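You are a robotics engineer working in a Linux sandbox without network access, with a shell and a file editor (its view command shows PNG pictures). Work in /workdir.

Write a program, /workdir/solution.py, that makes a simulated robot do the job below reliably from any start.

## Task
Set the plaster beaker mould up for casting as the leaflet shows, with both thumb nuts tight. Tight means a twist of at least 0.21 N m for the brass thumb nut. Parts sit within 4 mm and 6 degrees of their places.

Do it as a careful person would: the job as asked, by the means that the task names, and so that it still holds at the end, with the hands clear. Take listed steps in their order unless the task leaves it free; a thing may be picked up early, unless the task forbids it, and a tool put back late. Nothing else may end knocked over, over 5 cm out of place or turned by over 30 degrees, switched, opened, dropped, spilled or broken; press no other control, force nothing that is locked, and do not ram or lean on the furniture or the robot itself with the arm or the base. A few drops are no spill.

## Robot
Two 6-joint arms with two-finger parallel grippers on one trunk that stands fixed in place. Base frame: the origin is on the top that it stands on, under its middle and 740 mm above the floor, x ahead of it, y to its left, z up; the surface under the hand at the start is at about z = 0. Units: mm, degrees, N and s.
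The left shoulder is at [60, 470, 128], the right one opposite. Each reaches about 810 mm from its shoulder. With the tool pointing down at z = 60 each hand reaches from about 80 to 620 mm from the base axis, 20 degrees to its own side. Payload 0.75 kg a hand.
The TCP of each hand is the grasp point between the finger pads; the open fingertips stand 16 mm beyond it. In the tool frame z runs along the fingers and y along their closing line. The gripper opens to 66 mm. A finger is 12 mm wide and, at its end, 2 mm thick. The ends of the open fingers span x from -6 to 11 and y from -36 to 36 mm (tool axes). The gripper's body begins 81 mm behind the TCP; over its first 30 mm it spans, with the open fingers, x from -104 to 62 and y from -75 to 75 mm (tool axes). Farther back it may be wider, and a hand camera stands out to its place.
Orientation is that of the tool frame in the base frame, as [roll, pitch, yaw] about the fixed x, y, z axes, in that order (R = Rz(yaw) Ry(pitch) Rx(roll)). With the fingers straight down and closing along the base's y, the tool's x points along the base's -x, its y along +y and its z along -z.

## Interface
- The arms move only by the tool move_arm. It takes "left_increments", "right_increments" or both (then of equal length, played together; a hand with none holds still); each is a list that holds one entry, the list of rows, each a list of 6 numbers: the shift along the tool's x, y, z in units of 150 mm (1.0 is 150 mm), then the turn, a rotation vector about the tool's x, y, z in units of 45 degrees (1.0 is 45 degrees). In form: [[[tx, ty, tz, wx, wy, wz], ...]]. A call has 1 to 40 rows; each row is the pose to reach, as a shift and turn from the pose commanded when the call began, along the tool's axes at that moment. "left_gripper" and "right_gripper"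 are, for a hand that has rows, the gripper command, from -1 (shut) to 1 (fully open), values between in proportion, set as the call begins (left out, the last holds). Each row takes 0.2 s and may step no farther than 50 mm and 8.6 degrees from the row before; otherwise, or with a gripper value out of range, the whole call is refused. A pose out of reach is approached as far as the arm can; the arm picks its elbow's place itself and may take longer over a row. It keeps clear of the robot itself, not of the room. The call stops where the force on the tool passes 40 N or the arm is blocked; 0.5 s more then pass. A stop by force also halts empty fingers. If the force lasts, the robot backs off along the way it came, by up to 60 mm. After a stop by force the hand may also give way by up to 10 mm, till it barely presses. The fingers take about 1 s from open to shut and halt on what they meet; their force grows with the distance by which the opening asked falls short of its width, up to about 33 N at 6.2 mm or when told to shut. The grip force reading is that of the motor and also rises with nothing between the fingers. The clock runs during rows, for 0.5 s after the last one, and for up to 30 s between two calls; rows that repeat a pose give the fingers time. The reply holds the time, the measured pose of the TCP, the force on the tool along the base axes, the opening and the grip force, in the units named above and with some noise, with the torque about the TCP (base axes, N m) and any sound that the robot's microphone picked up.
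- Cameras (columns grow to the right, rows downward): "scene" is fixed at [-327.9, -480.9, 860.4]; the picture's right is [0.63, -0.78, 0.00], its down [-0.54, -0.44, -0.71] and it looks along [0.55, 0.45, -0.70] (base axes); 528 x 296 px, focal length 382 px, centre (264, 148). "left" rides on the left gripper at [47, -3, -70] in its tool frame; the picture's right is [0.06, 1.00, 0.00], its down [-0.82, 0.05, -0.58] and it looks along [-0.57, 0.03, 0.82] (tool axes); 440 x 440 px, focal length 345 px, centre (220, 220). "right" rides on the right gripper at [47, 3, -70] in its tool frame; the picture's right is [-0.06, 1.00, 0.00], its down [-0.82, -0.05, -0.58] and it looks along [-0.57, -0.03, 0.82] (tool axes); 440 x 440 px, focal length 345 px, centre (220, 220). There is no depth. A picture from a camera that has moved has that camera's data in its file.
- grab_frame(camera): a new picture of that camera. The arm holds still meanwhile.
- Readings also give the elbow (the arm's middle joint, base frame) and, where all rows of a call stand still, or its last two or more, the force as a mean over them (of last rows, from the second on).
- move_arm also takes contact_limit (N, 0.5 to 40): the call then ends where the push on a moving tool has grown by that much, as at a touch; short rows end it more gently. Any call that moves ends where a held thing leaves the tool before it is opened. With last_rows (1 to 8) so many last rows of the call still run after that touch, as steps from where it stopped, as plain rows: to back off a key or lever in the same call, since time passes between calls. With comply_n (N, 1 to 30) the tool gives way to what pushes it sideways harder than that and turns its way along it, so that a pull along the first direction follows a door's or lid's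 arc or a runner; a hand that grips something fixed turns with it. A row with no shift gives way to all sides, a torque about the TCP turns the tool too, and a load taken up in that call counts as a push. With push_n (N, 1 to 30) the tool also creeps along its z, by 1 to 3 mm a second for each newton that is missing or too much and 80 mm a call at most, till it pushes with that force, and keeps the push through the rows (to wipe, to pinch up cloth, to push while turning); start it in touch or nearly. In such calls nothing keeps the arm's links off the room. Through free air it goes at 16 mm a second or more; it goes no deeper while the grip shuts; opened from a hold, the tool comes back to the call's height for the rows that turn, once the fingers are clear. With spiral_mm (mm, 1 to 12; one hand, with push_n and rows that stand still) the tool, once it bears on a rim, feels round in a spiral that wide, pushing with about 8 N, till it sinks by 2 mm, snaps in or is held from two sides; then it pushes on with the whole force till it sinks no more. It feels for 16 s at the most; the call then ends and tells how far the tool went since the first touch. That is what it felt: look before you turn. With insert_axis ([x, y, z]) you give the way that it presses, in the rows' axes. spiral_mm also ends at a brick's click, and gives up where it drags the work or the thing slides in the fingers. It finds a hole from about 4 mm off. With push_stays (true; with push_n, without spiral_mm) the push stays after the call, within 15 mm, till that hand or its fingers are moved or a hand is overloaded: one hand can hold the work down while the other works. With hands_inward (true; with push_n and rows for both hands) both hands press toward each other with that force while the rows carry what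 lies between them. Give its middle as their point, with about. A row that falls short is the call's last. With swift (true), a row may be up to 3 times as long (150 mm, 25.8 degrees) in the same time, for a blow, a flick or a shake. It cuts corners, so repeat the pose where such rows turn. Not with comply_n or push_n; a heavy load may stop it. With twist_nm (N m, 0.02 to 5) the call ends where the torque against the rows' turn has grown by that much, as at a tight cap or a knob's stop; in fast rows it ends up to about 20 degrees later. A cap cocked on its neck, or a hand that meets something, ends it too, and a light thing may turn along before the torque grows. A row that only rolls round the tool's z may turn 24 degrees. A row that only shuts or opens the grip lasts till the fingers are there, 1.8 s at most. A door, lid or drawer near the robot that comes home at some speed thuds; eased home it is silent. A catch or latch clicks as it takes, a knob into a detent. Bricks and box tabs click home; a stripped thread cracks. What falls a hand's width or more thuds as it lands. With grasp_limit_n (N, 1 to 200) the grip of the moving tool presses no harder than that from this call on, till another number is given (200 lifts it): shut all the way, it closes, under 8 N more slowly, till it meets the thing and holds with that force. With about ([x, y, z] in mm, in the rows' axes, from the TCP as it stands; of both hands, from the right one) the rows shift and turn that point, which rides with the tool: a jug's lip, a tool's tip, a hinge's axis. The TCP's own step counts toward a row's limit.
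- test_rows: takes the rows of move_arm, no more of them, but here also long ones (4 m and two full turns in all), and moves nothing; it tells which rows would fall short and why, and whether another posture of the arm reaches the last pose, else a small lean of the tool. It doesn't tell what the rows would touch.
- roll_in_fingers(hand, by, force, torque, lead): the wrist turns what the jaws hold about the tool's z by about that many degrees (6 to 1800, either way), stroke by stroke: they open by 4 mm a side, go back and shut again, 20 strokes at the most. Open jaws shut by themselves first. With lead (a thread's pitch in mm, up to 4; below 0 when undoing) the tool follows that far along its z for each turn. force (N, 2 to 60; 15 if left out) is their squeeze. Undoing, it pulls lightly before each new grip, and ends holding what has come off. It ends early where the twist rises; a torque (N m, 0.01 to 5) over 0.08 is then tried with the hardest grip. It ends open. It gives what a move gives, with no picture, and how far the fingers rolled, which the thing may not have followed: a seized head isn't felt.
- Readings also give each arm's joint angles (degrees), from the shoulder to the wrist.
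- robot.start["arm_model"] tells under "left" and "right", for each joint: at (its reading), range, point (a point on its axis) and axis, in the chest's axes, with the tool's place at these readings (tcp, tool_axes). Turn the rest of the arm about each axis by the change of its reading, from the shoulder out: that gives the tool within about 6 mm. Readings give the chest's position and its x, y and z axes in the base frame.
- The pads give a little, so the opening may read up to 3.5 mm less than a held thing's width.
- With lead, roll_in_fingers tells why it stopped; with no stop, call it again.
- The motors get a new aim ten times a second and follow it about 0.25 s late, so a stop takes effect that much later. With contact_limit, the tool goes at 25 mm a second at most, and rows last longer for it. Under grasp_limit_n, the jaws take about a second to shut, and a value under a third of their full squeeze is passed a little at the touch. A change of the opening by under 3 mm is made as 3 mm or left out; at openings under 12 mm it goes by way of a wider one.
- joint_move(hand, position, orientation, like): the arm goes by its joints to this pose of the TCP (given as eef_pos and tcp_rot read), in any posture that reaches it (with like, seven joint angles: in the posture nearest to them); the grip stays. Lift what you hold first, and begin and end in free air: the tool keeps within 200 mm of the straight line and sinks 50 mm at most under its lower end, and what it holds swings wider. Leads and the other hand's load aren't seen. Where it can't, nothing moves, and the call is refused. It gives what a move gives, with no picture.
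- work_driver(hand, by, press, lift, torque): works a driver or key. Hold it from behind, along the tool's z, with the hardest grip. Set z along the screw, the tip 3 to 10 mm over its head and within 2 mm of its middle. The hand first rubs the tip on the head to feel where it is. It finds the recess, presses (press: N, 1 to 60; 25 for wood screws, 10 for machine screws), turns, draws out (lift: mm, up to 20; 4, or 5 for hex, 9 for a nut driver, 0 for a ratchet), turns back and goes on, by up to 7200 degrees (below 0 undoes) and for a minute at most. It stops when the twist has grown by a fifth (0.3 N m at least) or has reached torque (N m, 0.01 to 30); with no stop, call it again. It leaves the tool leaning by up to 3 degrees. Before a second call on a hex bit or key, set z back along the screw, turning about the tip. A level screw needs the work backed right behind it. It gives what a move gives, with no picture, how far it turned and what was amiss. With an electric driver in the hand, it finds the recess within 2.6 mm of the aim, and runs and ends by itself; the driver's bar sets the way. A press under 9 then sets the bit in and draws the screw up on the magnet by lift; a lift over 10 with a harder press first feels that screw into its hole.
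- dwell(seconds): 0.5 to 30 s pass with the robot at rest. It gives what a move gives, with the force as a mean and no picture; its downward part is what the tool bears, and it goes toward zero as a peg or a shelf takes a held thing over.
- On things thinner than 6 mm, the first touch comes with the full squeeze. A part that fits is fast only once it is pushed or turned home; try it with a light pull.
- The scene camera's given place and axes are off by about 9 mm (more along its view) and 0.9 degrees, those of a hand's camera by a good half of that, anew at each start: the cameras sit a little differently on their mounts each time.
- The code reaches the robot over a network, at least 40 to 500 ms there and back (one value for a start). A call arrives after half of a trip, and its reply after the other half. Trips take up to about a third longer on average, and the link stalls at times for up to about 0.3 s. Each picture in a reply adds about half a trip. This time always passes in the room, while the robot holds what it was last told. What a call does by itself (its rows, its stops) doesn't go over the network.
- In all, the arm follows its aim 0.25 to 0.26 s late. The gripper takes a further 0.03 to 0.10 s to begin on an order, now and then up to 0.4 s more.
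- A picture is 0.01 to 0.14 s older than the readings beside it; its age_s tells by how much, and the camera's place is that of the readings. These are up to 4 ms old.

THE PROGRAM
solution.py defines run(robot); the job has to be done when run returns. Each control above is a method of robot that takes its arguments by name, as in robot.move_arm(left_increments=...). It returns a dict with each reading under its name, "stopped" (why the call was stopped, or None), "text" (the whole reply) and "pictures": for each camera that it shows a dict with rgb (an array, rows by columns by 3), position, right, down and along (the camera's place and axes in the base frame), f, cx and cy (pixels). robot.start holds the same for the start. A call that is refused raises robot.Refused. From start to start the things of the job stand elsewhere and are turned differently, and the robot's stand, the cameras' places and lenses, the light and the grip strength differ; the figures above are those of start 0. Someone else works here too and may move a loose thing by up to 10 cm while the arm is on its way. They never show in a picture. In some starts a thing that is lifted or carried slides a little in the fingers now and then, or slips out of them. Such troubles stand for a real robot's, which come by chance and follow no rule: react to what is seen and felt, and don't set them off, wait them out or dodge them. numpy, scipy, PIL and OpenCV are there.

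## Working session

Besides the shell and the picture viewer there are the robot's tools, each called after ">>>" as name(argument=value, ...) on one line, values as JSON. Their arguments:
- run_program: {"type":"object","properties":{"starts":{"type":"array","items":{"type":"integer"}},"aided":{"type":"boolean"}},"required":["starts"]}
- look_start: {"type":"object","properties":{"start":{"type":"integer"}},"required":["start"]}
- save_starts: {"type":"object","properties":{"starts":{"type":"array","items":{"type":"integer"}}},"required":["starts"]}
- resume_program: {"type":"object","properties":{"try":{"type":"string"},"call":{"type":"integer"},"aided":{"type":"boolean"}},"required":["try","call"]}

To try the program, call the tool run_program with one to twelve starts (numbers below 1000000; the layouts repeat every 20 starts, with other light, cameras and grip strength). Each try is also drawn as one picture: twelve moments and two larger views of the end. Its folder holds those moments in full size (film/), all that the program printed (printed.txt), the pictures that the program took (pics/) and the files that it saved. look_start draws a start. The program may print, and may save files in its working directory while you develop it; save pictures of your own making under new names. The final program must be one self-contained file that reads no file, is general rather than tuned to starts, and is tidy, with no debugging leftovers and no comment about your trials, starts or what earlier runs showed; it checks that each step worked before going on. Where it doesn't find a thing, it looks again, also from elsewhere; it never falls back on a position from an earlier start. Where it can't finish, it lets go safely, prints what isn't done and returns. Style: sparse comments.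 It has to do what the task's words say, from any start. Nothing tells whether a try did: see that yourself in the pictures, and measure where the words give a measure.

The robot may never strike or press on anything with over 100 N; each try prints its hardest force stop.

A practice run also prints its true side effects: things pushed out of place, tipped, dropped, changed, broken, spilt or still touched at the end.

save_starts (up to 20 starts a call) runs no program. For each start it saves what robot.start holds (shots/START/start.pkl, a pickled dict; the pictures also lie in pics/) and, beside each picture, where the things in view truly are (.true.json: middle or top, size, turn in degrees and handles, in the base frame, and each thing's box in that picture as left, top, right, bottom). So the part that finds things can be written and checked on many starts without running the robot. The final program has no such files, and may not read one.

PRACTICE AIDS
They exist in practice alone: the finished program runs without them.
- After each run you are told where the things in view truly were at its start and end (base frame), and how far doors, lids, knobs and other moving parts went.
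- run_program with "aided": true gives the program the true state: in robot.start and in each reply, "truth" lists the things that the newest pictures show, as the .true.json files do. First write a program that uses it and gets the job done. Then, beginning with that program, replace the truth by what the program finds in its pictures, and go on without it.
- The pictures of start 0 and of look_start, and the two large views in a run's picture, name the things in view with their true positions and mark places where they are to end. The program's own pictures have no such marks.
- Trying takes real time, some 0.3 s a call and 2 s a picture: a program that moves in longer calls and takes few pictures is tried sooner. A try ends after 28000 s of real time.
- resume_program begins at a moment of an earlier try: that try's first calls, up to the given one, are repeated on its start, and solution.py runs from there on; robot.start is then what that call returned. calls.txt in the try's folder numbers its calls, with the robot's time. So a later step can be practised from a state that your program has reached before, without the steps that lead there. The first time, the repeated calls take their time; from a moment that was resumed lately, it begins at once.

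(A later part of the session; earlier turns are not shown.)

```bash
cd /workdir && cat src/g_plan.py
```

```text
# ---------------------------------------------------------------- parts

HOVER, APPROACH, RELAY_COST = 10, 34, 12
FROM_BELOW, FROM_BESIDE = pose(), spin(0, 90)


class Pinch:
    """One way to grip a part. A place is the part's point at the fingers' point pad, and the tool's heading there."""

    def __init__(self, places, width, opening, lean=36, pad=(2.7, 0, 11), facing=DOWN):
        self.width, self.opening = width, opening
        options = list(product(places, (0, 180), range(-lean, lean + 1, 6)))
        self.grips = np.array([pose(at) @ spin(2, turn) @ facing @ spin(2, roll) @ spin(1, lean) @ inv(pose(pad))
                               for (*at, turn), roll, lean in options])
        self.costs = np.array([abs(lean / 14) ** 2.7 + (point(spin(2, -turn), at)[0] / 15) ** 2
                               for (*at, turn), _, lean in options])


class Kind:
    """How a part is handled. The first pinch seats it, the others are for righting it.

    Entry is the height above its seat from which its neighbours guide it, drop that at which it is let go.
    Rests are the spans of tilt at which it may be laid down. Held top to bottom, it is tipped upright by the sway.
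    """

    def __init__(self, shape, symmetry, pinches, entry, rests, drop=0, weight=0.5, squeeze=200, sway=36):
        self.shape, self.pinches, self.rests, self.sway = shape, pinches, rests, sway
        self.entry, self.drop, self.weight, self.squeeze = entry, drop, weight, squeeze
        self.twins = spin(2, np.arange(symmetry) * 360 / symmetry)
        self.turns = np.arange(0, 360 / symmetry, 5) if symmetry <= 2 else np.zeros(1)

    def approach(self, grips):
        """The side from which the part comes to its seat, and its slant: a half foot ahead, the hoop far wall first."""
        if self.shape is HOOP:
            way = -np.round(grips[..., :3, 3] / (75, 60, np.inf))
            wall = pose(-way * HOOP.holes[0].hi)
            return way, wall @ pose(turn=5.5 * np.cross(UP, way)) @ inv(wall)
        return (np.array([0, 1, 0]), spin(0, -1.2)) if self.shape is HALF else (np.zeros(3), pose())


KINDS = {
    "foot block": Kind(FOOT, 2, [Pinch([(0, 0, 27, turn) for turn in range(0, 180, 10)], 49, 66)],
                       8, [(0, 20)], weight=3.0),
    "half": Kind(HALF, 1, [Pinch([(0, 32.2, 69, 0)], 14, 34, 48, (2.4, 0, 3)),
                           Pinch([(38 * s, 5, 36, 180) for s in SIDES], 29, 46, 48,
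                                 facing=FROM_BESIDE @ spin(2, 90)),
                           Pinch([(0, 39, 24.2, 0)], 48, 63, 6, (2.7, 0, 15), FROM_BESIDE)]
                 + [Pinch([(44 * s, 22, 34, 0)], 44, 60, 48, facing=spin(1, -90 * s)) for s in SIDES],
                 13, [(0, 14), (80, 100)], weight=2.8, sway=64),
    "hoop": Kind(HOOP, 2, [Pinch([(x, 43, 15, 0) for x in (-20, 0, 20)]
                                 + [(53, y, 15, 90) for y in (-24, 0, 24)], 6, 22),
                           Pinch([(0, 42, 9, 0), (52, 0, 9, -90)], 18, 36, facing=FROM_BESIDE)],
                 37, [(0, 58)], drop=19.5),
    "collar": Kind(COLLAR, 24, [Pinch([(0, 24.2, 28, 0)], 21, 37, 48, (2.5, 0, 6)),
                                Pinch([(0, 0, 3, 0)], 48, 64, 54, (2.7, 0, 13), FROM_BELOW),
                                Pinch([(0, 31, 21, 0)], 22, 38, facing=FROM_BESIDE)],
                   10, [(0, 58), (80, 103)], weight=1.4),
    "bar": Kind(BAR, 2, [Pinch([(x, 0, 7.5, 0) for x in range(0, 46, 15)], 44, 60),
                         Pinch([(0, 17, 6, 0)], 12, 30, facing=FROM_BESIDE)], 36.5, [(0, 58)]),
    "nut": Kind(NUT, 24, [Pinch([(0, 0, 11.5, 0)], 29, 44, 60, (0, 0, 9)),
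                          Pinch([(0, 0, 9, 0)], 29, 44, 54, (2.7, 0, 12), FROM_BELOW),
                          Pinch([(0, 0, 11.5, 0)], 29, 44, 12, (0, 0, 9), spin(1, 102)),
                          Pinch([(0, 0, 8.5, 0)], 17, 32, 18, facing=FROM_BESIDE)], 17, [(0, 58), (80, 103)]),
    "funnel": Kind(FUNNEL, 24, [Pinch([(0, 0, 46, 0)], 56, 66, 48),
                                Pinch([(0, 0, 10, 0)], 22, 40, 60, facing=FROM_BELOW),
                                Pinch([(0, 0, 47, 0)], 56, 66, facing=spin(1, 90))],
                   20, [(0, 7), (66, 110)], drop=2, squeeze=10),
}


class Part(Thing):
    def __init__(self, name):
        self.name, self.kind, self.lost = name, KINDS[name], True
        self.pinch, self.failures, self.alarms = self.kind.pinches[0], [], 0
        super().__init__(self.kind.shape, pose(-1000 * UP))

    def found(self, where):
        if self.shape in (HOOP, BAR) and tilt(where) > 90:
            where = where @ pose(2 * self.shape.middle) @ spin(0, 180)
        self.put(where)
        self.lost = False

    def distrust(self, hand, pinch):
        """What it costs each of the pinch's grips that the hand has failed with like ones."""
        grips = self.kind.twins[:, None] @ pinch.grips
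        return sum(4 * (abs(between(grip, grips)).max(-1) < 15).any(0) for user, grip in self.failures if user is hand)

    def nearest_twin(self, goal):
        """Its pose, turned within its symmetry as near to the goal as it comes."""
        turn, period = heading(inv(self.pose) @ goal), 360 / len(self.kind.twins)
        return self.pose @ spin(2, turn if period < 180 else period * round(turn / period))


# ---------------------------------------------------------------- planning

def gripper_balls(width):
    """Balls that fill the gripper, as rows of centre (tool frame) and radius."""
    balls = []
    for back in (1, 4, 8, 14, 22, 32, 44, 58, 74):
        flare = min(back, 52)
        radius = 1 + 0.17 * flare
        balls += [(x, side * (width / 2 + 0.09 * flare + radius), FINGER_TIP - back, radius + 0.03 * flare)
                  for x in np.linspace(radius - 2.3 - 0.36 * flare, 7.8 + 0.3 * flare - radius, 3) for side in SIDES]
    balls += [(x, y, -87, 21) for x in (-10, 10) for y in range(-60, 61, 20)]
    balls += [(x, 0, -81, 19) for x in (36, 50)]
    balls += [(x, y, z, 22) for x in (-90, -66) for y in (-11, 11) for z in (-99, -122)]
    return np.array(balls + [(0, 0, z, 45) for z in (-125, -160, -200)])


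class Room:
    """The things on the bench, and the ways among them."""

    FAR = 40.0

    def __init__(self, hands):
        self.hands, self.level, self.spare = hands, [], 3
        self.fixtures = [Thing(TRUNK, pose())] + [Thing(COLUMN, pose(hand.shoulder * FLAT)) for hand in hands]
        self.things, self.clutter = [], []

    def besides(self, *things):
        return [thing for thing in self.things if thing not in things and not thing.lost]

    def gap(self, points, radii, things):
        """The least distance, up to FAR, from each set of balls to the things."""
        radii = np.broadcast_to(radii, points.shape[:-1])
        gaps = np.full(radii.shape, self.FAR)
        for thing in things + self.fixtures:
            p = apply(inv(thing.pose), points)
            near = np.maximum(thing.shape.lo - p, p - thing.shape.hi).max(-1) - radii < gaps
            if near.any():
                gaps[near] = np.minimum(gaps[near], thing.shape.distance(p[near]) - radii[near])
        return gaps.min(-1)

    def tool_gap(self, T, width, things, floor=0):
        balls = gripper_balls(width)
        points = apply(T, balls[:, :3])
        above = points[..., 2] - balls[:, 3]
        above = np.where(balls[:, 2] < -10, above - BOARD_TOP, self.FAR * (above > floor))
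        return np.minimum(self.gap(points, balls[:, 3], things), above.min(-1))

    def forearm_gap(self, hand, q, things):
        return self.gap(np.linspace(*hand.links(q)[:2], 8, axis=-2), 35, things)

    def arm_gap(self, hand, q):
        """The room around the forearm, the gripper and what it holds, at the joints q."""
        things, T = self.besides(hand.held) + ([] if hand.held else self.clutter), hand.tool(q)
        gaps = [self.tool_gap(T, hand.width if hand.held else WIDEST, things), self.forearm_gap(hand, q, things)]
        if hand.held:
            gaps.append(self.gap(apply(T @ hand.held.local, hand.held.shape.outer), 3, things))
        return np.min(gaps, 0)

    def detour(self, hand, stations):
        """The stations of a carry, shifted sideways so that the part passes beside other things and not over them."""
        part, way = hand.held, (stations[-1] - stations[0])[:3, 3] * FLAT
        shifts, aside = np.arange(-180, 181, 15), unit(np.cross(UP, way))
        T = pose(np.outer(shifts, aside)) @ stations[:, None]
        outline = apply(T @ part.local, part.shape.outer)
        outline[..., 2] += BOARD_TOP - outline[..., 2].min(-1, keepdims=True)
        beyond = np.maximum(np.min(self.level, 0) - T[..., :2, 3], T[..., :2, 3] - np.max(self.level, 0)).max(-1)
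        prices = 1 + 8 * ramp(self.gap(outline, 0, self.besides(part)), 28, 0) ** 2 + 30 * ramp(beyond, 30, 150) ** 2 \
            + 30 * ~hand.reaches(hand.solve(T), 1) + 30 * ramp(self.tool_gap(raised(T, 60), hand.width, []), 35, 15)
        change = abs(shifts[:, None] - shifts)
        strides = np.hypot(norm(way) / len(stations), change) + 1e4 * (change > 30)
        totals, choices = 1e6 * abs(shifts), []
        for price in prices[1:]:
            costs = totals + strides * price[:, None]
            totals, choices = costs.min(1), [costs.argmin(1)] + choices
        chosen = [len(shifts) // 2]
        for choice in choices:
            chosen.insert(0, choice[chosen[0]])
        smooth = np.r_[0, np.convolve(shifts[chosen], (0.25, 0.5, 0.25), "valid"), 0]
        return pose(np.outer(smooth, aside)) @ stations

    def route(self, hand, q, roundabout=True):
        """A low way to the joints q that has room, as legs of joints: up, across and down."""
        ends = hand.tool(np.array([hand.joints, q]))
        length = norm(ends[0, :2, 3] - ends[1, :2, 3])
        stations = hand.tool(np.linspace(hand.joints, q, int(max(length / 15, abs(q - hand.joints).max() / 8)) + 2))
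        roundabout = roundabout and hand.held and length > 80
        stations = self.detour(hand, stations) if roundabout else stations
        hang = apply(hand.held.local, hand.held.shape.outer) @ -stations[:, 2, :3].T if hand.held else 80
        heights = np.arange(max(ends[:, 2, 3].min(), (BOARD_TOP + 22 + np.max(hang)) * (length > 50)), 400, 12)
        grid = hand.leaning(raised(stations[:, None], heights - stations[:, 2, 3:]))
        rolled_over = abs(grid[..., 5] - hand.solve(stations)[:, 5:]) > 90
        room = np.where(rolled_over, -np.inf, np.minimum(self.arm_gap(hand, grid), 20))
        level = (room - 0.05 * heights).argmax(1)
        level[[0, -1]] = np.maximum(level[[0, -1]], abs(heights - ends[:, 2, 3:]).argmin(1))
        level = np.max([level, np.r_[level[1:], 0], np.r_[0, level[:-1]]], 0)
        level = np.minimum(np.maximum.accumulate(level), np.maximum.accumulate(level[::-1])[::-1])
        level = abs(np.arange(len(heights)) - level[:, None] + 99 * (room < room.max(1, keepdims=True) - 10)).argmin(1)
        if room[np.arange(len(grid)), level].min() < np.clip(min(room[0].max() - 12, room[-1].max() - 3), -20, 3):
            if roundabout:
                return self.route(hand, q, False)
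            raise Trouble("there is no free way")
        up, down = (hand.leaning(raised(T, np.arange(10, heights[k] - T[2, 3], 10)))
                    for T, k in zip(ends, level[[0, -1]]))
        T = hand.tool(grid[np.arange(len(grid)), level])
        T[0], T[-1] = T[0] if len(up) else ends[0], T[-1] if len(down) else ends[1]
        across = hand.solve(np.concatenate([blend(A, B, [0, 0.33, 0.67]) for A, B in zip(T, T[1:])] + [T[-1:]]))
        return up, hand.limited(across), [*down[::-1], q] if len(down) else []

    def effort(self, hand, part, T, opening, rise=30, floor=BOARD_TOP, spare=None):
        """What it costs to hold the part with the tool at the poses T; infinite where it can't be done."""
        spare = self.spare if spare is None else spare
        q, high = hand.solve(T), hand.solve(raised(T, rise))
        able = hand.reaches(q, spare) & hand.reaches(high, spare) & hand.reaches(hand.solve(backed(T, APPROACH))) \
            & (T[..., 2, 2] < -0.4)
        costs = np.full(able.shape, np.inf)
        if able.any():
            T = T[able]
            ways = np.array([T, raised(T, 15), raised(T, 35), *raised(backed(T, APPROACH), [[0], [30], [60], [95]])])
            gaps = np.minimum(self.tool_gap(ways, opening, self.besides(part), floor),
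                              self.forearm_gap(hand, hand.solve(ways), self.besides(part)))
            gap = np.minimum(gaps[0] + 1.5, gaps[1:].min(0)) + 3 - spare
            costs[able] = np.where(gap > 1, 30 / np.maximum(gap, 1), np.inf) + hand.strain(high[able]) \
                + (tilt(T @ DOWN) / 25) ** 2 + (5 * T[:, 2, 1]) ** 2
        return costs

    def taking(self, hand, part, where, pinch):
        """The effort of taking the part at that pose, by twin and grip."""
        floor = min(apply(where, part.shape.outer)[:, 2].min(), BOARD_TOP)
        T = where @ part.kind.twins[:, None] @ pinch.grips
        return self.effort(hand, part, T, pinch.opening, floor=floor) + part.distrust(hand, pinch)

    def seating(self, hand, part, goal, grips, spare=None):
        """The effort of seating the part, by twin and grip."""
        kind, grips = part.kind, part.kind.twins[:, None] @ grips
        T = raised(goal, kind.drop) @ kind.approach(grips)[1] @ grips
        return self.effort(hand, part, T, kind.pinches[0].opening, kind.entry + HOVER - kind.drop, spare=spare)

    def places(self, part, hands, count):
        """The roomiest places on the level board in easy reach of the hands, some way apart."""
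        low, high = np.min(self.level, 0), np.max(self.level, 0)
        grid = np.array(list(product(*map(np.arange, low - 90, high + 30, (15, 15)), [30])))
        inset = np.minimum(grid[:, :2] - low, high - grid[:, :2]).min(1)
        reach = norm(grid[:, None, :2] - [hand.shoulder[:2] for hand in hands], axis=2)
        merit = self.gap(grid[:, None], (part.shape.hi - part.shape.lo)[1] / 2 + 15, self.besides(part)) \
            + 3 * np.clip(inset, -10, 20) - abs(reach - 400).max(1) / 5 - np.maximum(0, reach.max(1) - 580)
        places = []
        for _ in range(count):
            places.append(grid[merit.argmax()] * FLAT + BOARD_TOP * UP)
            merit[norm(grid - grid[merit.argmax()], axis=1) < 35] = -np.inf
        return np.array(places)

    def spots(self, part, places, turns):
        """The free poses of the part at the places, turned as given, with what their lack of room costs."""
        outline = apply(turns, part.shape.outer)
        feet = np.c_[outline.mean(1)[:, :2], outline[..., 2].min(1)]
        poses = (pose(places[:, None] - feet) @ turns).reshape(-1, 4, 4)
        gaps = self.gap(apply(poses, np.vstack([part.shape.outer, part.shape.middle])), 0, self.besides(part))
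        middles = point(poses, part.shape.middle)[:, :2]
        inset = np.minimum(middles - np.min(self.level, 0), np.max(self.level, 0) - middles).min(1)
        return poses[gaps > 12], 60 / gaps[gaps > 12] + 1.5 * RELAY_COST * ramp(inset[gaps > 12], 20, -10)

    def laying(self, hand, part, places, grip, opening, steepest=180):
        """The cost and the pose of laying the part down in that grip, as nearly upright as can be."""
        sways = part.kind.sway * np.array([-1, 0, 1] if abs(grip[2, 1]) > 0.7 else [0])
        sway, lean = np.array(list(product(sways, range(-60, 61, 3)))).T
        turns = DOWN @ spin(0, sway) @ spin(1, lean) @ inv(grip)
        rests = part.kind.rests + [(0, 94 - sways.max())] * (len(sways) > 1)
        fitting = np.any([(lo <= tilt(turns)) & (tilt(turns) <= min(hi, steepest)) for lo, hi in rests], 0)
        order = np.argsort((tilt(turns) / 2 + (lean / 25) ** 2)[fitting])
        for turn in turns[fitting][order][:12:2]:
            spots, costs = self.spots(part, places, spin(2, np.arange(0, 360, 30)) @ turn)
            costs = costs + self.effort(hand, part, spots @ grip, opening) + tilt(turn) / 2
            if np.isfinite(costs).any():
                return costs.min(), spots[costs.argmin()]
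        return np.inf, None

    def shifts(self, part, steepest, limit):
        """Plans that cost less than the limit for moving the part to a roomy place, in any pinch."""
        for hand, pinch in product(self.hands, part.kind.pinches):
            take = self.taking(hand, part, part.pose, pinch) + pinch.costs + 2 * RELAY_COST
            places = self.places(part, [hand], 6)
            for k in np.argsort(take.min(0))[:24]:
                if take[:, k].min() < limit:
                    cost, spot = self.laying(hand, part, places, pinch.grips[k], pinch.opening, steepest)
                    limit = min(limit, take[:, k].min() + cost)
                    yield take + np.where(np.arange(len(pinch.grips)) == k, cost, np.inf), hand, pinch, spot

    def plan(self, part, goal):
        """The hand, the pinch and the grip to take the part with, and a spot to lay it on at first if need be."""
        kind, pinch = part.kind, part.kind.pinches[0]
        takes = [self.taking(hand, part, part.pose, pinch) + pinch.costs for hand in self.hands]
        seats = [self.seating(hand, part, goal, pinch.grips).min(0) for hand in self.hands]
        plans = [(take + seat, hand, pinch, None) for hand, take, seat in zip(self.hands, takes, seats)]

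        def best():
            return min(plans, key=lambda plan: plan[0].min())

        if best()[0].min() > np.min(takes) + np.min(seats + pinch.costs) + RELAY_COST:
            needed = [hand for hand, take, seat in zip(self.hands, takes, seats)
                      if take.min() <= np.min(takes) or (seat + pinch.costs).min() <= np.min(seats + pinch.costs)]
            for spot, cramp in zip(*self.spots(part, self.places(part, needed, 16), spin(2, kind.turns[::6]))):
                there = [self.taking(hand, part, spot, pinch).min(0) for hand in self.hands]
                rest = min(np.min(np.add(there, seats) + pinch.costs),
                           np.min(np.min(there + pinch.costs, 1) + np.min(seats + pinch.costs, 1)) + RELAY_COST)
                rest += RELAY_COST + cramp
                plans += [(take + put + rest, hand, pinch, spot) for hand, take, put in zip(self.hands, takes, there)]
        if best()[0].min() > 5 * RELAY_COST:
            plans += self.shifts(part, max(tilt(part.pose) - 30, 4), best()[0].min())
        if np.isinf(best()[0].min()):
            plans += self.shifts(part, 180, np.inf)
        costs, hand, pinch, spot = best()
        if np.isinf(costs.min()):
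            raise Trouble(f"no grip takes the {part.name} to its place")
        twin, grip = np.unravel_index(costs.argmin(), costs.shape)
        return hand, pinch, kind.twins[twin] @ pinch.grips[grip], spot

    def plan_strokes(self, nut):
        """The hand, the grip at a stroke's start and the stroke's angle for turning a nut clockwise."""
        twins, pinch, plans = nut.kind.twins, nut.kind.pinches[0], []
        T = nut.pose @ twins[:, None] @ pinch.grips
        for hand, steps in product(self.hands, (12, 8, 6)):
            costs, roll = self.effort(hand, nut, T, pinch.opening, 20, spare=2) + pinch.costs, hand.solve(T)[..., 5]
            costs = np.mean([np.roll(costs, k, 0) for k in range(steps + 1)], 0) + 60 / steps
            costs[np.roll(roll, steps, 0) < roll] = np.inf
            twin, grip = np.unravel_index(costs.argmin(), costs.shape)
            plans.append((costs.min(), hand, twins[twin] @ pinch.grips[grip], steps * 360 / len(twins)))
        cost, *plan = min(plans, key=lambda plan: plan[0])
        if np.isinf(cost):
            raise Trouble("no hand can turn the nut")
        return plan
```

```bash
cd /workdir && cat src/h_eyes.py src/e_hand.py
```

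```text
# ---------------------------------------------------------------- looking

REST = (0, 200, 300, -18)
SURVEY = [(35, 200, 300, -18), (70, 200, 300, -18), (70, 380, 290, -10), (48, 380, 290, -10), (25, 350, 290, -14)]
GOOD_FIT = 0.52


def upright(T, about):
    """The pose T, turned about that point of it till its z is up."""
    centre, axis = pose(point(T, about)), unit(np.cross(T[:3, 2], UP))
    return centre @ pose(turn=axis * tilt(T)) @ inv(centre) @ T


def leaflets(views):
    return [Thing(LEAFLET, where) for _, where in candidates(LEAFLET, views, spin(1, 27), range(-20, 21, 2), 1)]


def ends(places):
    return np.min(places, 0)[1], np.max(places, 0)[1]


def borders(shape, span, margin):
    return [Thing(shape, pose((0, y + side * (margin + shape.hi[1]), 0))) for side, y in zip(SIDES, span)]


class Scout(Room):
    """Moves the cameras about and keeps the room's picture up to date."""

    def __init__(self, hands):
        super().__init__(hands)
        self.calibration = Calibration(hands)
        self.base = Thing(BASE, self.calibration.base(), self.calibration.base)
        self.span = (-450, 450)

    def go(self, hand, q, **options):
        self.park(hand.other)
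        self.travel(hand, q, **options)

    def park(self, hand):
        if abs(hand.joints - hand.posture(*REST)).max() > 10:
            self.travel(hand, hand.posture(*REST))

    def travel(self, hand, q, opening=None):
        """Goes by a free way. The fingers take the opening once they are up."""
        up, across, down = self.route(hand, q)
        if len(up) and opening is not None and abs(opening - hand.width) > 3:
            hand.swing(up)
            up = []
        if not hand.aim_known:
            hand.swing(up, across, opening=opening)
            hand.take_aim()
            up, across = [], across[-1:]
        hand.swing(up, across, down, opening=opening)

    def view_of(self, hand, target, distances, worth):
        """Looks at the target from the free place that is worth most, by its camera pose and joints."""
        lean, sway, roll, distance = np.array(list(product(range(-20, 50, 5), range(-30, 31, 10),
                                                           range(-135, 136, 45), distances))).T
        T = hand.bearing(target) @ spin(1, -lean) @ spin(0, sway) @ DOWN @ spin(2, roll)
        cameras = T @ hand.mount()
        T[:, :3, 3] = target - cameras[:, :3, 3] - distance[:, None] * (cameras[:, :3, :3] @ (0, -0.12, 0.99))
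        q = hand.solve(T)
        x, y = T[:, :2, 3].T
        q = q[hand.reaches(q, 3) & (x > 40) & (y > self.span[0] - 70) & (y < self.span[1] + 70)]
        for k in np.argsort(-worth(hand.camera(q), q))[:300]:
            if self.arm_gap(hand, q[k]) > 35:
                self.go(hand, q[k], opening=WIDEST)
                return [hand.look()]
        return []

    def glance(self, hand, target):
        """Looks at the target from near the hand's own shoulder, clear of the other arm."""
        self.travel(hand, hand.posture(abs(heading(hand.bearing(target))), 210, 300, 8), WIDEST)
        return hand.look()

    def another_view(self, hand, thing, target, distance, views):
        """Looks at a thing's place from near by, where nothing is in the way, and unlike the views so far."""
        spots = target + 0.2 * thing.shape.size * spin(2, np.arange(0, 360, 90))[:, :3, 0]

        def worth(cameras, q):
            eyes = cameras[:, :3, 3]
            ways = unit(eyes - target)
            value = -norm((q - hand.joints) * (1, 1, 1, 1, 1, 0.3), axis=1) - 150 * ramp(ways[:, 2], 0.7, 0)
            for view in views:
                value -= 150 * ramp(ways @ unit(view.camera[:3, 3] - target), 0.6, 1)
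            for other, spot in product(self.besides(thing), spots):
                back = inv(other.pose)
                value -= 25 * other.shape.hides(apply(back, eyes), point(back, spot))
            return value

        return self.view_of(hand, target, distance * np.array([1, 1.15, 1.3]), worth)

    def views_round(self, thing, target, distance, count):
        views = []
        for hand in sorted(count * self.hands, key=lambda hand: norm(hand.shoulder - target)):
            views += self.another_view(hand, thing, target, distance, views) if len(views) < count else []
        return views

    def bench_views(self, thing):
        return [view for side, (x, y) in product(SIDES, [(200, 330), (430, 330), (430, 90), (200, 90)])
                for view in self.views_round(thing, np.array([x, y * side, 30.0]), 300, 1)]

    def overview(self, shift=0):
        views = []
        for hand in self.hands:
            self.park(hand.other)
            self.park(hand)
            for bearing, *place in SURVEY:
                hand.swing([hand.posture(bearing + shift, *place)])
                views.append(hand.look())
            hand.swing([hand.posture(*REST)])
        return views

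    def survey(self):
        for hand in self.hands:
            rest = hand.posture(*REST)
            hand.swing([np.r_[hand.joints[0], rest[1:5], hand.joints[5]]], [rest])
            hand.take_aim()
        views = []
        for shift in (0, 8, -8):
            views += self.overview(shift)
            try:
                for hand in self.hands:
                    self.calibration.see_fingers([view for view in views if view.arm is hand])
                self.find_base(views)
                return views
            except Trouble as trouble:
                failure = trouble
        raise failure

    def find_base(self, views):
        found = candidates(PLATE, views, pose(BOARD_TOP * UP), range(0, 180, 4), 1)
        if not found:
            raise Trouble("the base is not in sight")
        self.calibration.x[-3:] = *found[0][1][:2, 3], heading(found[0][1])
        self.things = [self.base] + leaflets(views)
        close = []
        for hand, (roll, lean) in product(self.hands, [(-135, 25), (-45, 10), (45, 10), (135, 25)]):
            for view in self.view_of(hand, point(self.base.pose, 48 * UP), (300, 330, 360), lambda _, q: -abs(
                    q[:, 5] - roll) - abs(180 - q[:, [1, 2, 4]].sum(1) - lean) - 0.4 * abs(q[:, 3])):
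                close.append((view, self.calibration.see_base(view)))
        for view in [view for view, fit in close if not fit] + views:
            self.calibration.see_base(view)
        if {view.arm for view, fit in close if fit} != set(self.hands):
            raise Trouble("the base doesn't show clearly")
        views += [view for view, _ in close]
        self.things = [self.base] + leaflets(views)
        self.level += list(apply(self.base.pose, 0.6 * PLATE.inner)[:, :2])

    def find_label(self, views):
        """Turns the base's frame so that the label is on its -y side."""
        faces = np.array([[(x, 69.8 * side, z) for x in range(-40, 41, 5) for z in (8, 12)] for side in SIDES])

        def size(cameras, side):
            eye = point(inv(self.base.pose) @ cameras, (0, 0, 0)) - (0, 70 * side, 10)
            return 7000 * side * eye[..., 1] / norm(eye, axis=-1) ** 2

        for attempt in range(5):
            vote = 0
            for view, (side, face) in product(views, zip(SIDES, faces)):
                camera, spots = view.camera, apply(self.base.pose, face)
                at = view.index(view.pixels(apply(inv(camera), spots)))
                shown = view.free[at]
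                for thing in self.besides(self.base):
                    back = inv(thing.pose)
                    shown &= ~thing.shape.hides(apply(back, spots), point(back, camera[:3, 3]), -3)
                vote += side * max(0, size(camera, side) - 5) * (shown * (2 * view.colour("blue", at) - 1)).mean()
            if abs(vote) > 1.5:
                self.calibration.x[-1] += 180 * (vote < 0)
                return
            side = SIDES[(self.base.pose[0, 1] < 0) ^ (attempt // 2 % 2)]
            target = point(self.base.pose, (0, 70 * side, 10))
            hand = sorted(self.hands, key=lambda h: -size(pose(h.shoulder), side))[attempt % 2]
            views += self.view_of(hand, target, (220, 270, 320), lambda cameras, _: size(cameras, side))
        raise Trouble("the base's label doesn't show")

    def levelled(self, fit, others):
        """The fitted pose, or the level one next to it if that suits as well."""
        if tilt(fit.pose) > 25:
            return fit.pose
        level = Fit(fit.shape, [view for view, _, _ in fit.views], upright(fit.pose, fit.shape.hi * UP),
                    [3, 3, 3, 0.2, 0.2, fit.doubt[5, 5] ** 0.5], others).adjust()
        return level.pose if level.quality > fit.quality - 0.04 else fit.pose

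    def find_parts(self, views, parts):
        order = [FOOT, HALF, COLLAR, BAR, HOOP, FUNNEL, NUT]
        self.things += parts
        for part in sorted(parts, key=lambda part: order.index(part.shape)):
            for fit in search(part.shape, views, self.besides(), part.kind.turns)[:1]:
                if fit.quality > GOOD_FIT:
                    part.found(self.levelled(fit, self.besides()))
            for fit in search(RING, views, self.besides(), [0])[:1] if part.shape is FUNNEL else []:
                if fit.quality > GOOD_FIT and len(fit.views) > 1:
                    self.things.append(Thing(RING, self.levelled(fit, self.besides())))
        self.level += [thing.middle[:2] for thing in self.besides() if tilt(thing.pose) < 2 and thing.pose[2, 3] > 8]
        # What lies beyond the board's ends isn't known.
        self.clutter = borders(CLUTTER, ends(self.level), 110)
        self.span = ends([thing.middle for thing in self.besides()])

    def relocate(self, part):
        """Finds a lost part, looking where it was and then all over the bench."""
        def hunt(views):
            others = self.besides() + borders(OUTSKIRTS, self.span, 170)
            return search(part.shape, views, others, part.kind.turns, True) if views else []

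        views, tried = self.views_round(part, part.middle, 270, 2) if part.middle[2] > -100 else [], []
        for attempt in range(5):
            views += self.bench_views(part) if attempt == 1 else []
            places = [point(fit.pose, part.shape.middle) for fit in hunt(views) if fit.quality > 0.35]
            for place in [place for place in places if all(norm(place - other) > 40 for other in tried)][:1]:
                close = self.views_round(part, place, 130 + 0.55 * part.shape.size, 3)
                fits = [fit for fit in hunt(close) if fit.quality > GOOD_FIT and len(fit.views) > 1]
                if fits:
                    fit = max(fits, key=lambda fit: fit.evidence)
                    _log("hunt %.2f/%d" % (fit.quality, len(fit.views)), fit=fit)
                    return part.found(self.levelled(fit, self.besides()))
                views, tried = views + close, tried + [place]
        raise Trouble(f"the {part.name} is not in sight")

    def check_base(self):
        """Looks at the base, and for it if it has gone from its place. Returns the views."""
        for _ in range(3):
            self.calibration.loosen(1, 0.5)
            views = self.views_round(self.base, point(self.base.pose, 80 * UP), 270, 2)
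            if any([self.calibration.see_base(view, self.besides(self.base)) for view in views]):
                return views
            for _, T in candidates(PLATE, self.overview(), pose(BOARD_TOP * UP), range(0, 180, 4), 1):
                turn = (heading(inv(self.base.pose) @ T) + 90) % 180 - 90
                self.calibration.x[-3:] += *(T - self.base.pose)[:2, 3], turn
                self.calibration.loosen(15, 6)
        raise Trouble("the base is not in sight")

    def refit(self, part, views, shift, turn, guesses=(), ways=()):
        """The part's best fit near its known pose or near one of the guesses. Ways are further likely nudges."""
        doubt = np.diag([shift] * 3 + [turn, turn, turn if len(part.kind.turns) > 1 else 0.01]) ** 2
        doubt, fits = doubt + sum(np.outer(way, way) for way in ways), []
        for guess, seed in product([part.pose, *guesses], range(3)):
            fit = Fit(part.shape, views, guess, doubt, self.besides(part))
            fits.append(fit.explore(seed=seed).adjust() if seed else fit.adjust((8, 5, 3, 2)))
        return max(fits, key=lambda fit: fit.quality - 0.005 * fit.x @ inv(doubt) @ fit.x)

    def track(self, part, view, spans, ways=()):
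        """The part's fit within the first span of shift and turn, or within a wider one if that gains enough."""
        fit = self.refit(part, [view], *spans[0])
        for shift, turn, gain in spans[1:]:
            if fit.quality < 1 - 2.5 * gain:
                wider = self.refit(part, [view], shift, turn, ways=ways)
                fit = wider if wider.quality > fit.quality + gain else fit
        return fit

    def confirm(self, part, view):
        """The fit of a part that is still at its place. One moved along its edges fits fairly, but better elsewhere."""
        fit = self.track(part, view, [(3, 4), (9, 6, 0.1)])
        rivals = [rival.quality - 0.05 for rival in search(part.shape, [view], self.besides(part), part.kind.turns)
                  if 8 < norm(point(rival.pose, part.shape.middle) - point(fit.pose, part.shape.middle)) < 130]
        if fit.quality + 0.1 * min(part.alarms, 3) < max([0.73 + 0.22 * ramp(norm(fit.x[:3]), 5, 12)] + rivals):
            part.lost, part.alarms = True, part.alarms + 1
            raise Trouble(f"the {part.name} isn't where it was")
        part.put(fit.pose)
        return fit


def blend(A, B, shares):
    return A @ nudge(np.asarray(shares)[:, None] * between(A, B))


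def eased(steps):
    t = np.arange(1, steps + 1) / steps
    return t * t * (3 - 2 * t) * 0.8 + 0.2 * t


class Hand(Arm):
    """Moves one arm. Its joints sag, and stick until the command leads them by a certain angle."""

    def __init__(self, robot, side):
        super().__init__(side, robot.start)
        self.robot, self.other, self.held = robot, None, None
        self.aim, self.aim_known = self.forward(self.joints), False
        self.learnt = np.zeros((2, 6))

    def lead(self, q, way):
        """How far the command has to lie from the joints q to move them that way."""
        load = np.sin(np.radians(q[..., 1:2] + self.crook)) * np.eye(6)[1]
        sag, stick = (0, 0.76, 0.3, 0, 0.05, 0) + 1.2 * load, (0.18, 0.8, 0.35, 0.1, 0.2, 0.2) + 0.5 * load
        if self.held:
            fore = np.sin(np.radians(q[..., 1:2] + q[..., 2:3]))
            sag = sag + self.held.kind.weight * (0.06 * load + fore * (0, 0.06, 0.02, 0, 0, 0))
        return self.learnt[0] - sag + way * (stick + self.learnt[1])

    def call(self, control, **arguments):
        try:
            reply = getattr(self.robot, control)(**arguments)
        except self.robot.Refused as refusal:
            raise Trouble(f"a move was refused: {refusal}") from refusal
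        self.read(reply)
        self.other.read(reply)
        if reply["stopped"] or "out of reach" in reply["text"]:
            for hand in (self, self.other):
                hand.aim, hand.aim_known = hand.forward(hand.joints), False
            reason = str(reply["stopped"] or "a pose was out of reach")
            self.balks += [] if "held thing" in reason else [self.joints]
            raise (Knock if "force" in reason or "block" in reason else Trouble)(reason)

    def take_aim(self):
        """Makes the commanded pose known, in free air."""
        T = self.forward(self.joints + self.lead(self.joints, 0))
        self.call("joint_move", hand=self.side, position=T[:3, 3].tolist(), like=self.angles,
                  orientation=Rotation.from_matrix(T[:3, :3]).as_euler("xyz", degrees=True).tolist())
        self.aim, self.aim_known = T, True

    def play(self, aims, opening=None, **options):
        if opening is not None:
            options[self.side + "_gripper"] = float(np.clip(opening / WIDEST * 2 - 1, -1, 1))
        rows = []
        for A, B in zip([self.aim, *aims], aims):
            change = between(A, B)
            steps = int(max(norm(change[:3]) / 48, norm(change[3:]) / 8.3)) + 1
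            rows += list(blend(A, B, np.arange(1, steps + 1) / steps))
        while rows:
            changes = between(self.aim, np.array(rows[:40]))
            count = np.argmax(np.r_[norm(changes[:, 3:], axis=1) > 168, True])
            options[self.side + "_increments"] = [(changes[:count] / np.repeat([150, 45], 3)).tolist()]
            self.call("move_arm", **options)
            self.aim, rows = rows[count - 1], rows[count:]

    def follow(self, path, **options):
        """Goes through a list of joint readings."""
        path = np.vstack([self.joints, path])
        if not self.reaches(path[-1], -2) or self.reaches(self.joints) and not self.reaches(path, -3).all():
            raise Trouble(f"a place is out of the {self.side} arm's reach")
        ways = np.sign(np.diff(path, axis=0))
        ways = np.vstack([ways[0], ways])
        before = self.inverse(self.aim)
        commands = np.where(np.ptp(path, axis=0) > 0.03, path + self.lead(path, ways), before)
        slack = abs(commands[0] - before).max() > 0.8
        rest = norm(np.ptp(path, axis=0)) > 3
        self.play(self.forward([*commands[0 if slack else 1:], *[commands[-1]] * int(rest)]), **options)
        moved = abs(path[-1] - path[max(0, len(path) - 3)]) > 0.03
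        surprise = np.clip(path[-1] - self.joints, -0.5, 0.5) * moved
        self.learnt[0] = self.learnt[0] * (0.7 if rest else 1) + 0.3 * surprise
        self.learnt[1] = np.clip(self.learnt[1] + 0.08 * surprise * ways[-1], -0.1, 0.5)

    def swing(self, *legs, pace=40, **options):
        """Goes along legs of joint readings, slowing down at the end of each."""
        path = [self.joints]
        for leg in filter(len, legs):
            corners = np.vstack([path[-1], leg])
            T = self.forward(np.linspace(corners[:-1], corners[1:], 9))
            change = between(T[:-1], T[1:])
            way = np.r_[0, np.maximum(norm(change[..., :3], axis=2), 5 * norm(change[..., 3:], axis=2)).sum(0).cumsum()]
            if way[-1] > 0.5:
                stops = way[-1] * eased(int(1.3 * way[-1] / pace) + 2)
                path += list(np.transpose([np.interp(stops, way, joint) for joint in corners.T]))
        self.follow(path[1:] or path, **options)

    def slide(self, T, pace=15, **options):
        """Goes along a straight line to the true pose T."""
        change = between(self.tool(), T)
        steps = int(1.3 * max(norm(change[:3]), 2 * norm(change[3:])) / pace) + 1
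        self.follow(self.solve(blend(self.tool(), T, eased(steps))), **options)

    def steer(self, miss):
        """The shift of the command that takes a small miss out. The waist's slack has to be crossed for it."""
        frame = spin(2, self.joints[0])[:3, :3]
        out, aside, _ = miss @ frame
        way = np.sign(aside) * (abs(aside) > 0.3)
        slack = np.radians(self.joints[0] + 0.15 * way - self.inverse(self.aim)[0])
        slack *= norm((self.aim[:3, 3] - self.shoulder)[:2])
        return frame @ (0.7 * out, way * max(way * (aside + slack), 0.7 * abs(aside)), 0)

    def wiggle(self, size, down):
        """Sinks while the wrist circles and twists, so that a part that bears on a rim finds its way in."""
        a = np.linspace(0, 4 * np.pi, 17)[1:]
        turns = np.c_[np.zeros((16, 3)), np.cos(a), np.sin(a), 1.6 * np.sin(1.5 * a)]
        turns *= np.degrees(size / self.hand) * np.minimum(1, 2 * np.sin(a / 4))[:, None]
        self.play(self.forward(self.inverse(raised(self.aim, -down * a / a[-1])) + turns))

    def lower(self, target, tip, entry, home, until, wiggles=(1.8, 3, 4.5), push=1.5, stride=2.5):
        """Steps down through the poses target(height), to the height until or till it bears with that push.

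        Above the height entry, the tool's point tip is kept on its way. Held up above the height home, it wiggles.
        """
        heights, free, wiggles = [np.inf, np.inf], [self.force[2]], list(wiggles)
        for _ in range(70):
            height = (point(self.tool(), tip) - point(target(0), tip))[2]
            heights.append(height)
            bears = self.force[2] - np.median(free) > push + (0 if heights[-3] - height < 0.6 * stride else 8.5)
            if height < until + 0.5 or bears and (height < home or not wiggles):
                return
            if bears:
                self.wiggle(wiggles.pop(0), 1)
                continue
            moving = heights[-2] - height > 0.4 * stride
            free += [self.force[2]] * int(moving)
            down = 2 * stride if home + 6 < height < entry - 6 else np.clip(height - until, 1.5, stride)
            miss = np.clip(point(target(height - down), tip) - point(self.tool(), tip), -2, 2)
            self.play([pose(self.steer(miss) * (moving and height > entry - 1) - down * UP) @ self.aim])

    def relax(self):
        self.play([self.forward(self.joints + self.lead(self.joints, 0))])

    def grip(self, opening, **options):
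        self.play([self.aim] * 4, opening, **options)
        for _ in range(4):
            before = self.width
            if abs(before - opening) > 3:
                self.call("dwell", seconds=0.5)
            if abs(self.width - before) < 1:
                return

    def look(self):
        view = View(self, self.robot.grab_frame(camera=self.side)["pictures"][self.side])
        self.joints = view.joints
        return view

    def posture(self, bearing, radius, height, lean):
        """Joints for a pose around the shoulder; the bearing counts toward the other arm."""
        turn = spin(2, -np.sign(self.shoulder[1]) * bearing)
        return self.inverse(pose(self.shoulder * FLAT) @ turn @ pose((radius, 0, height)) @ spin(1, -lean) @ DOWN)
```

```bash
cd /workdir && sed -n 95,204p src/b_shapes.py; cat dev/tail.py; cat dev/pics.py; ls runs | tail -15; df -h /workdir | tail -1
```

```text
    def outer(self):
        return self.spread(self.creases[:, :3], 90)

    def spread(self, p, count):
        gap, chosen = norm(p - self.middle, axis=1) + 1e3, []
        for _ in range(count):
            chosen.append(p[gap.argmax()])
            gap = np.minimum(gap, norm(p - chosen[-1], axis=1))
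        return np.array(chosen)

    def distance(self, p):
        d = np.min([s.distance(p) for s in self.solids], 0)
        for hole in self.holes:
            d = np.maximum(d, hole.r0 - np.hypot(p[..., 0] - hole.x, p[..., 1]) if isinstance(hole, Round)
                           else (hole.hi[:2] - abs(p[..., :2])).min(-1))
        return d

    def depth(self, p, ray, inset=0.0):
        """How far the rays from p run before they meet the shape."""
        gaps = [hole.crossing(p * FLAT + self.middle * UP, ray * FLAT, -inset) for hole in self.holes]
        depth = np.inf
        for solid in self.solids:
            a, b = solid.crossing(p, ray, inset)
            a = np.maximum(a, 0)
            for c, d in gaps:
                a = np.where((c < a + 1e-6) & (a < d), d, a)
            depth = np.minimum(depth, np.where(a < b - 1e-6, a, np.inf))
        return depth

    def hides(self, p, eye, inset=0.3):
        return self.depth(p, unit(eye - p), inset) < norm(eye - p, axis=1)

    def edges(self, eye):
        edges = np.vstack([self.creases] + [e for s in self.solids for e in s.outline(eye)])
        return edges[~self.hides(edges[:, :3], eye)]


class Vessel(Shape):
    """A round shape with inner rims, as (radius, z) from its mouth down. Each shows through those above it."""

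    def __init__(self, colour, solids, rims):
        super().__init__(colour, solids)
        self.rims = rims

    def edges(self, eye):
        inside = np.zeros((0, 6))
        for radius, z in self.rims[::-1] if eye[2] > self.hi[2] else []:
            p = inside[:, :3]
            crossing = p + (eye - p) * (z - p[:, 2:]) / (eye[2] - p[:, 2:])
            inside = np.vstack([inside[norm(crossing[:, :2], axis=1) < radius], circle(radius, z)])
        return np.vstack([super().edges(eye), inside])


BOARD_TOP, STUD_X, STUD_TOP = 12.0, 88.0, 178.0
SIDES = (-1, 1)

PLATE = Shape("blue", [Box(109.9, 69.9, (0, 19.9))]
              + [Box(39.5, (46.1 * s, 51 * s), (22, 27.6)) for s in SIDES]
              + [Box((56.2 * s, 61.2 * s), 29.5, (22, 27.6)) for s in SIDES])
BASE = Shape("blue", PLATE.solids + [Round(7.9, (22, 145), STUD_X * s) for s in SIDES]
             + [Round(3.9, (145, STUD_TOP - 0.8), STUD_X * s) for s in SIDES])
BASE.inner = PLATE.inner
FOOT = Shape("white", [Box(54, 44.1, (0, 20)), Round(25, (20, 33.3), top=22)])
HALF = Shape("white", [Box(54, (0.4, 43.8), (0, 48.3)), Box(49.3, (0.4, 39), (48.3, 75))],
             [Round(26, (0, 75))], [line((26 * s, 0.4, 0), (26 * s, 0.4, 75)) for s in SIDES])
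HOOP = Shape("red", [Box(55.8, 45.7, (0.2, 17.8))], [Box(50.2, 40.2, (0.2, 17.8))])
COLLAR = Shape("pink", [Round(21.8, (0, 10), top=24.5), Round(35, (10, 32))], [Round(16, (0, 32))])
BAR = Shape("wood", [Box(105, 22, (0, 12))],
            [Round(12.3, (0, 12))] + [Round(4.7, (0, 12), STUD_X * s) for s in SIDES])
NUT = Shape("brass", [Round(9, (0, 6)), Round(14.6, (6, 17))], [Round(4, (0, 17))])
RING = Shape("wood", [Round(24, (0, 24))], [Round(13.3, (0, 24))])
FUNNEL = Vessel("green",
                [Round(11, (0, 20)), Round(15.5, (20, 24)), Round(15.5, (24, 42), top=28), Round(28, (42, 54))],
                [(26, 54), (8.5, 21), (8.5, 0)])
LEAFLET = Shape("white", [Box((0, 3), 210, (0, 297))])
LEAFLET.inner, LEAFLET.around = (
    np.vstack([line((x, -y, z), (x, y, z), 16)] + [line((0, y * s, 20), (0, y * s, 200), 16) for s in SIDES])[:, :3]
    for x, y, z in ((0, 203, 16), (-14, 220, 3)))
TRUNK = Shape(None, [Round(64, (0, 140)), Round(48, (0, 900))])
COLUMN = Shape(None, [Round(84, (0, 170))])
CLUTTER = Shape(None, [Box(900, 300, (0, 120))])
OUTSKIRTS = Shape(None, [Box(900, 300, (0, 260))])
OUTSKIRTS.inner = OUTSKIRTS.outer


class Thing:
    """A shape at a pose. It rides with a frame: the bench, the base or a tool."""

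    lost = False

    def __init__(self, shape, where, frame=pose):
        self.shape = shape
        self.put(where, frame)

    def put(self, where, frame=pose):
        self.frame, self.local = frame, inv(frame()) @ where

    @property
    def pose(self):
        return self.frame() @ self.local

    @property
    def middle(self):
        return point(self.pose, self.shape.middle)

    @property
    def bottom(self):
        return apply(self.pose, self.shape.outer)[:, 2].min()



import pickle as _pk, time as _tm, traceback as _tb
_L=[];_F=[]
class _Rec:
    def __init__(s,robot):
        s._r=robot;s.start=robot.start;s.Refused=robot.Refused;_L.append(('start',{},s._slim(robot.start)))
    def _slim(s,r):
        r=dict(r)
        if r.get('pictures'): r['pictures']={k:{a:b for a,b in p.items() if a!='rgb'} for k,p in r['pictures'].items()}
        return r
    def __getattr__(s,name):
        f=getattr(s._r,name)
        def g(**kw):
            import sys;fr=sys._getframe(1);who=[]
            while fr and fr.f_code.co_name!='run': who.append(fr.f_code.co_name);fr=fr.f_back
            try: r=f(**kw)
            except s.Refused as e:
                _L.append((name,kw,str(e)));raise
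            _L.append((name,kw,dict(s._slim(r),who=who)));return r
        return g
def _wrap(cls,name,after):
    f=getattr(cls,name)
    def w(*a,**k):
        r=f(*a,**k);after(r,*a);return r
    setattr(cls,name,w)
def _sn(shape): return next(k for k,v in globals().items() if v is shape)
def _fit(tag,f):
    if f is None: _F.append(dict(tag=tag,n=len(_L)-1,shape=None));return
    _F.append(dict(tag=tag,n=len(_L)-1,shape=_sn(f.shape),pose=f.pose,guess=f.guess,q=f.quality,support=f.support,count=f.count,x=f.x,doubt=f.doubt,cal=_J[0].calibration.x.copy(),caldoubt=_J[0].calibration.doubt.copy(),level=_J[0].level,
        balance=[h.balance for h in _J[0].hands],things=[(_sn(t.shape),t.pose) for t in _J[0].things],views=[(v.n,v.width) for v,b,s in f.views]))
def _who():
    import sys;n=sys._getframe(3).f_code.co_name;return sys._getframe(4).f_code.co_name if n=="track" else n
_J=[]
_wrap(View,'__init__',lambda r,s,*a:setattr(s,'n',len(_L)-1))
_wrap(Scout,'__init__',lambda r,s,*a:_J.append(s))
_wrap(Scout,'refit',lambda r,*a:_fit(_who(),r))
_wrap(Calibration,'see_base',lambda r,*a:_fit('base',r))
_T=[];_S=Counter()
def _log(*a,loud=0,fit=None):
    t=' '.join(map(str,a));_T.append('%d %s'%(len(_L)-1,t));_S[(t.split() or [''])[0]]+=1
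    if fit:_fit(t.split()[0],fit)
    if t.startswith('DONE'):print('%s@%d p%d l%d s%d|'%(t[5:9],len(_L),_S['plan'],_S['low'],_S['saw']),end='');_S.clear()
    if loud:print('<%d %s>'%(len(_L)-1,t),end='')
def _why():
    t=str(__import__("sys").exc_info()[1]);return '!','slip' if 'left the tool' in t else t[:70]
_run=run
def run(robot):
    try: _run(_Rec(robot))
    except Exception: print(*[f"{f.name}:{f.lineno}" for f in _tb.extract_tb(__import__("sys").exc_info()[2])][2:],_tb.format_exc().strip().split("\n")[-1][:200])
    finally: open('log.txt','w').write('\n'.join(_T)+'\n');_pk.dump(_L,open('trace.pkl','wb'));_pk.dump(_F,open('fits.pkl','wb'))
# usage: pics.py RUN:call,call RUN:call ... (final-build runs) -> v/a.png
import sys,glob,os,cv2,numpy as np
I=[]
for a in sys.argv[1:]:
    run,ns=a.split(':');C=[l.split() for l in open(f'/workdir/runs/{run}/calls.txt') if 'grab' in l]
    F=sorted([f for f in glob.glob(f'/workdir/runs/{run}/pics/*.png') if not os.path.basename(f).startswith('000')],key=lambda f:int(os.path.basename(f).split('_')[0]))
    M={int(c[0]):f for c,f in zip(C,F)}
    for n in map(int,ns.split(',')):
        o=cv2.resize(cv2.imread(M[n])[::-1,::-1],(250,250));cv2.putText(o,run[-3:]+':'+str(n),(3,16),0,.55,(0,255,255),1);I.append(o)
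while len(I)%6:I.append(I[0]*0)
cv2.imwrite('/workdir/v/a.png',np.vstack([np.hstack(I[i:i+6]) for i in range(0,len(I),6)]))
064_start262
064_start263
064_start264
064_start265
064_start266
064_start267
064_start268
064_start269
066_start268
067_start268
068_start268
069_start268
070_start268
071_start268
072_start268
/dev/vda        252G  5.6G   76G   7% /
```

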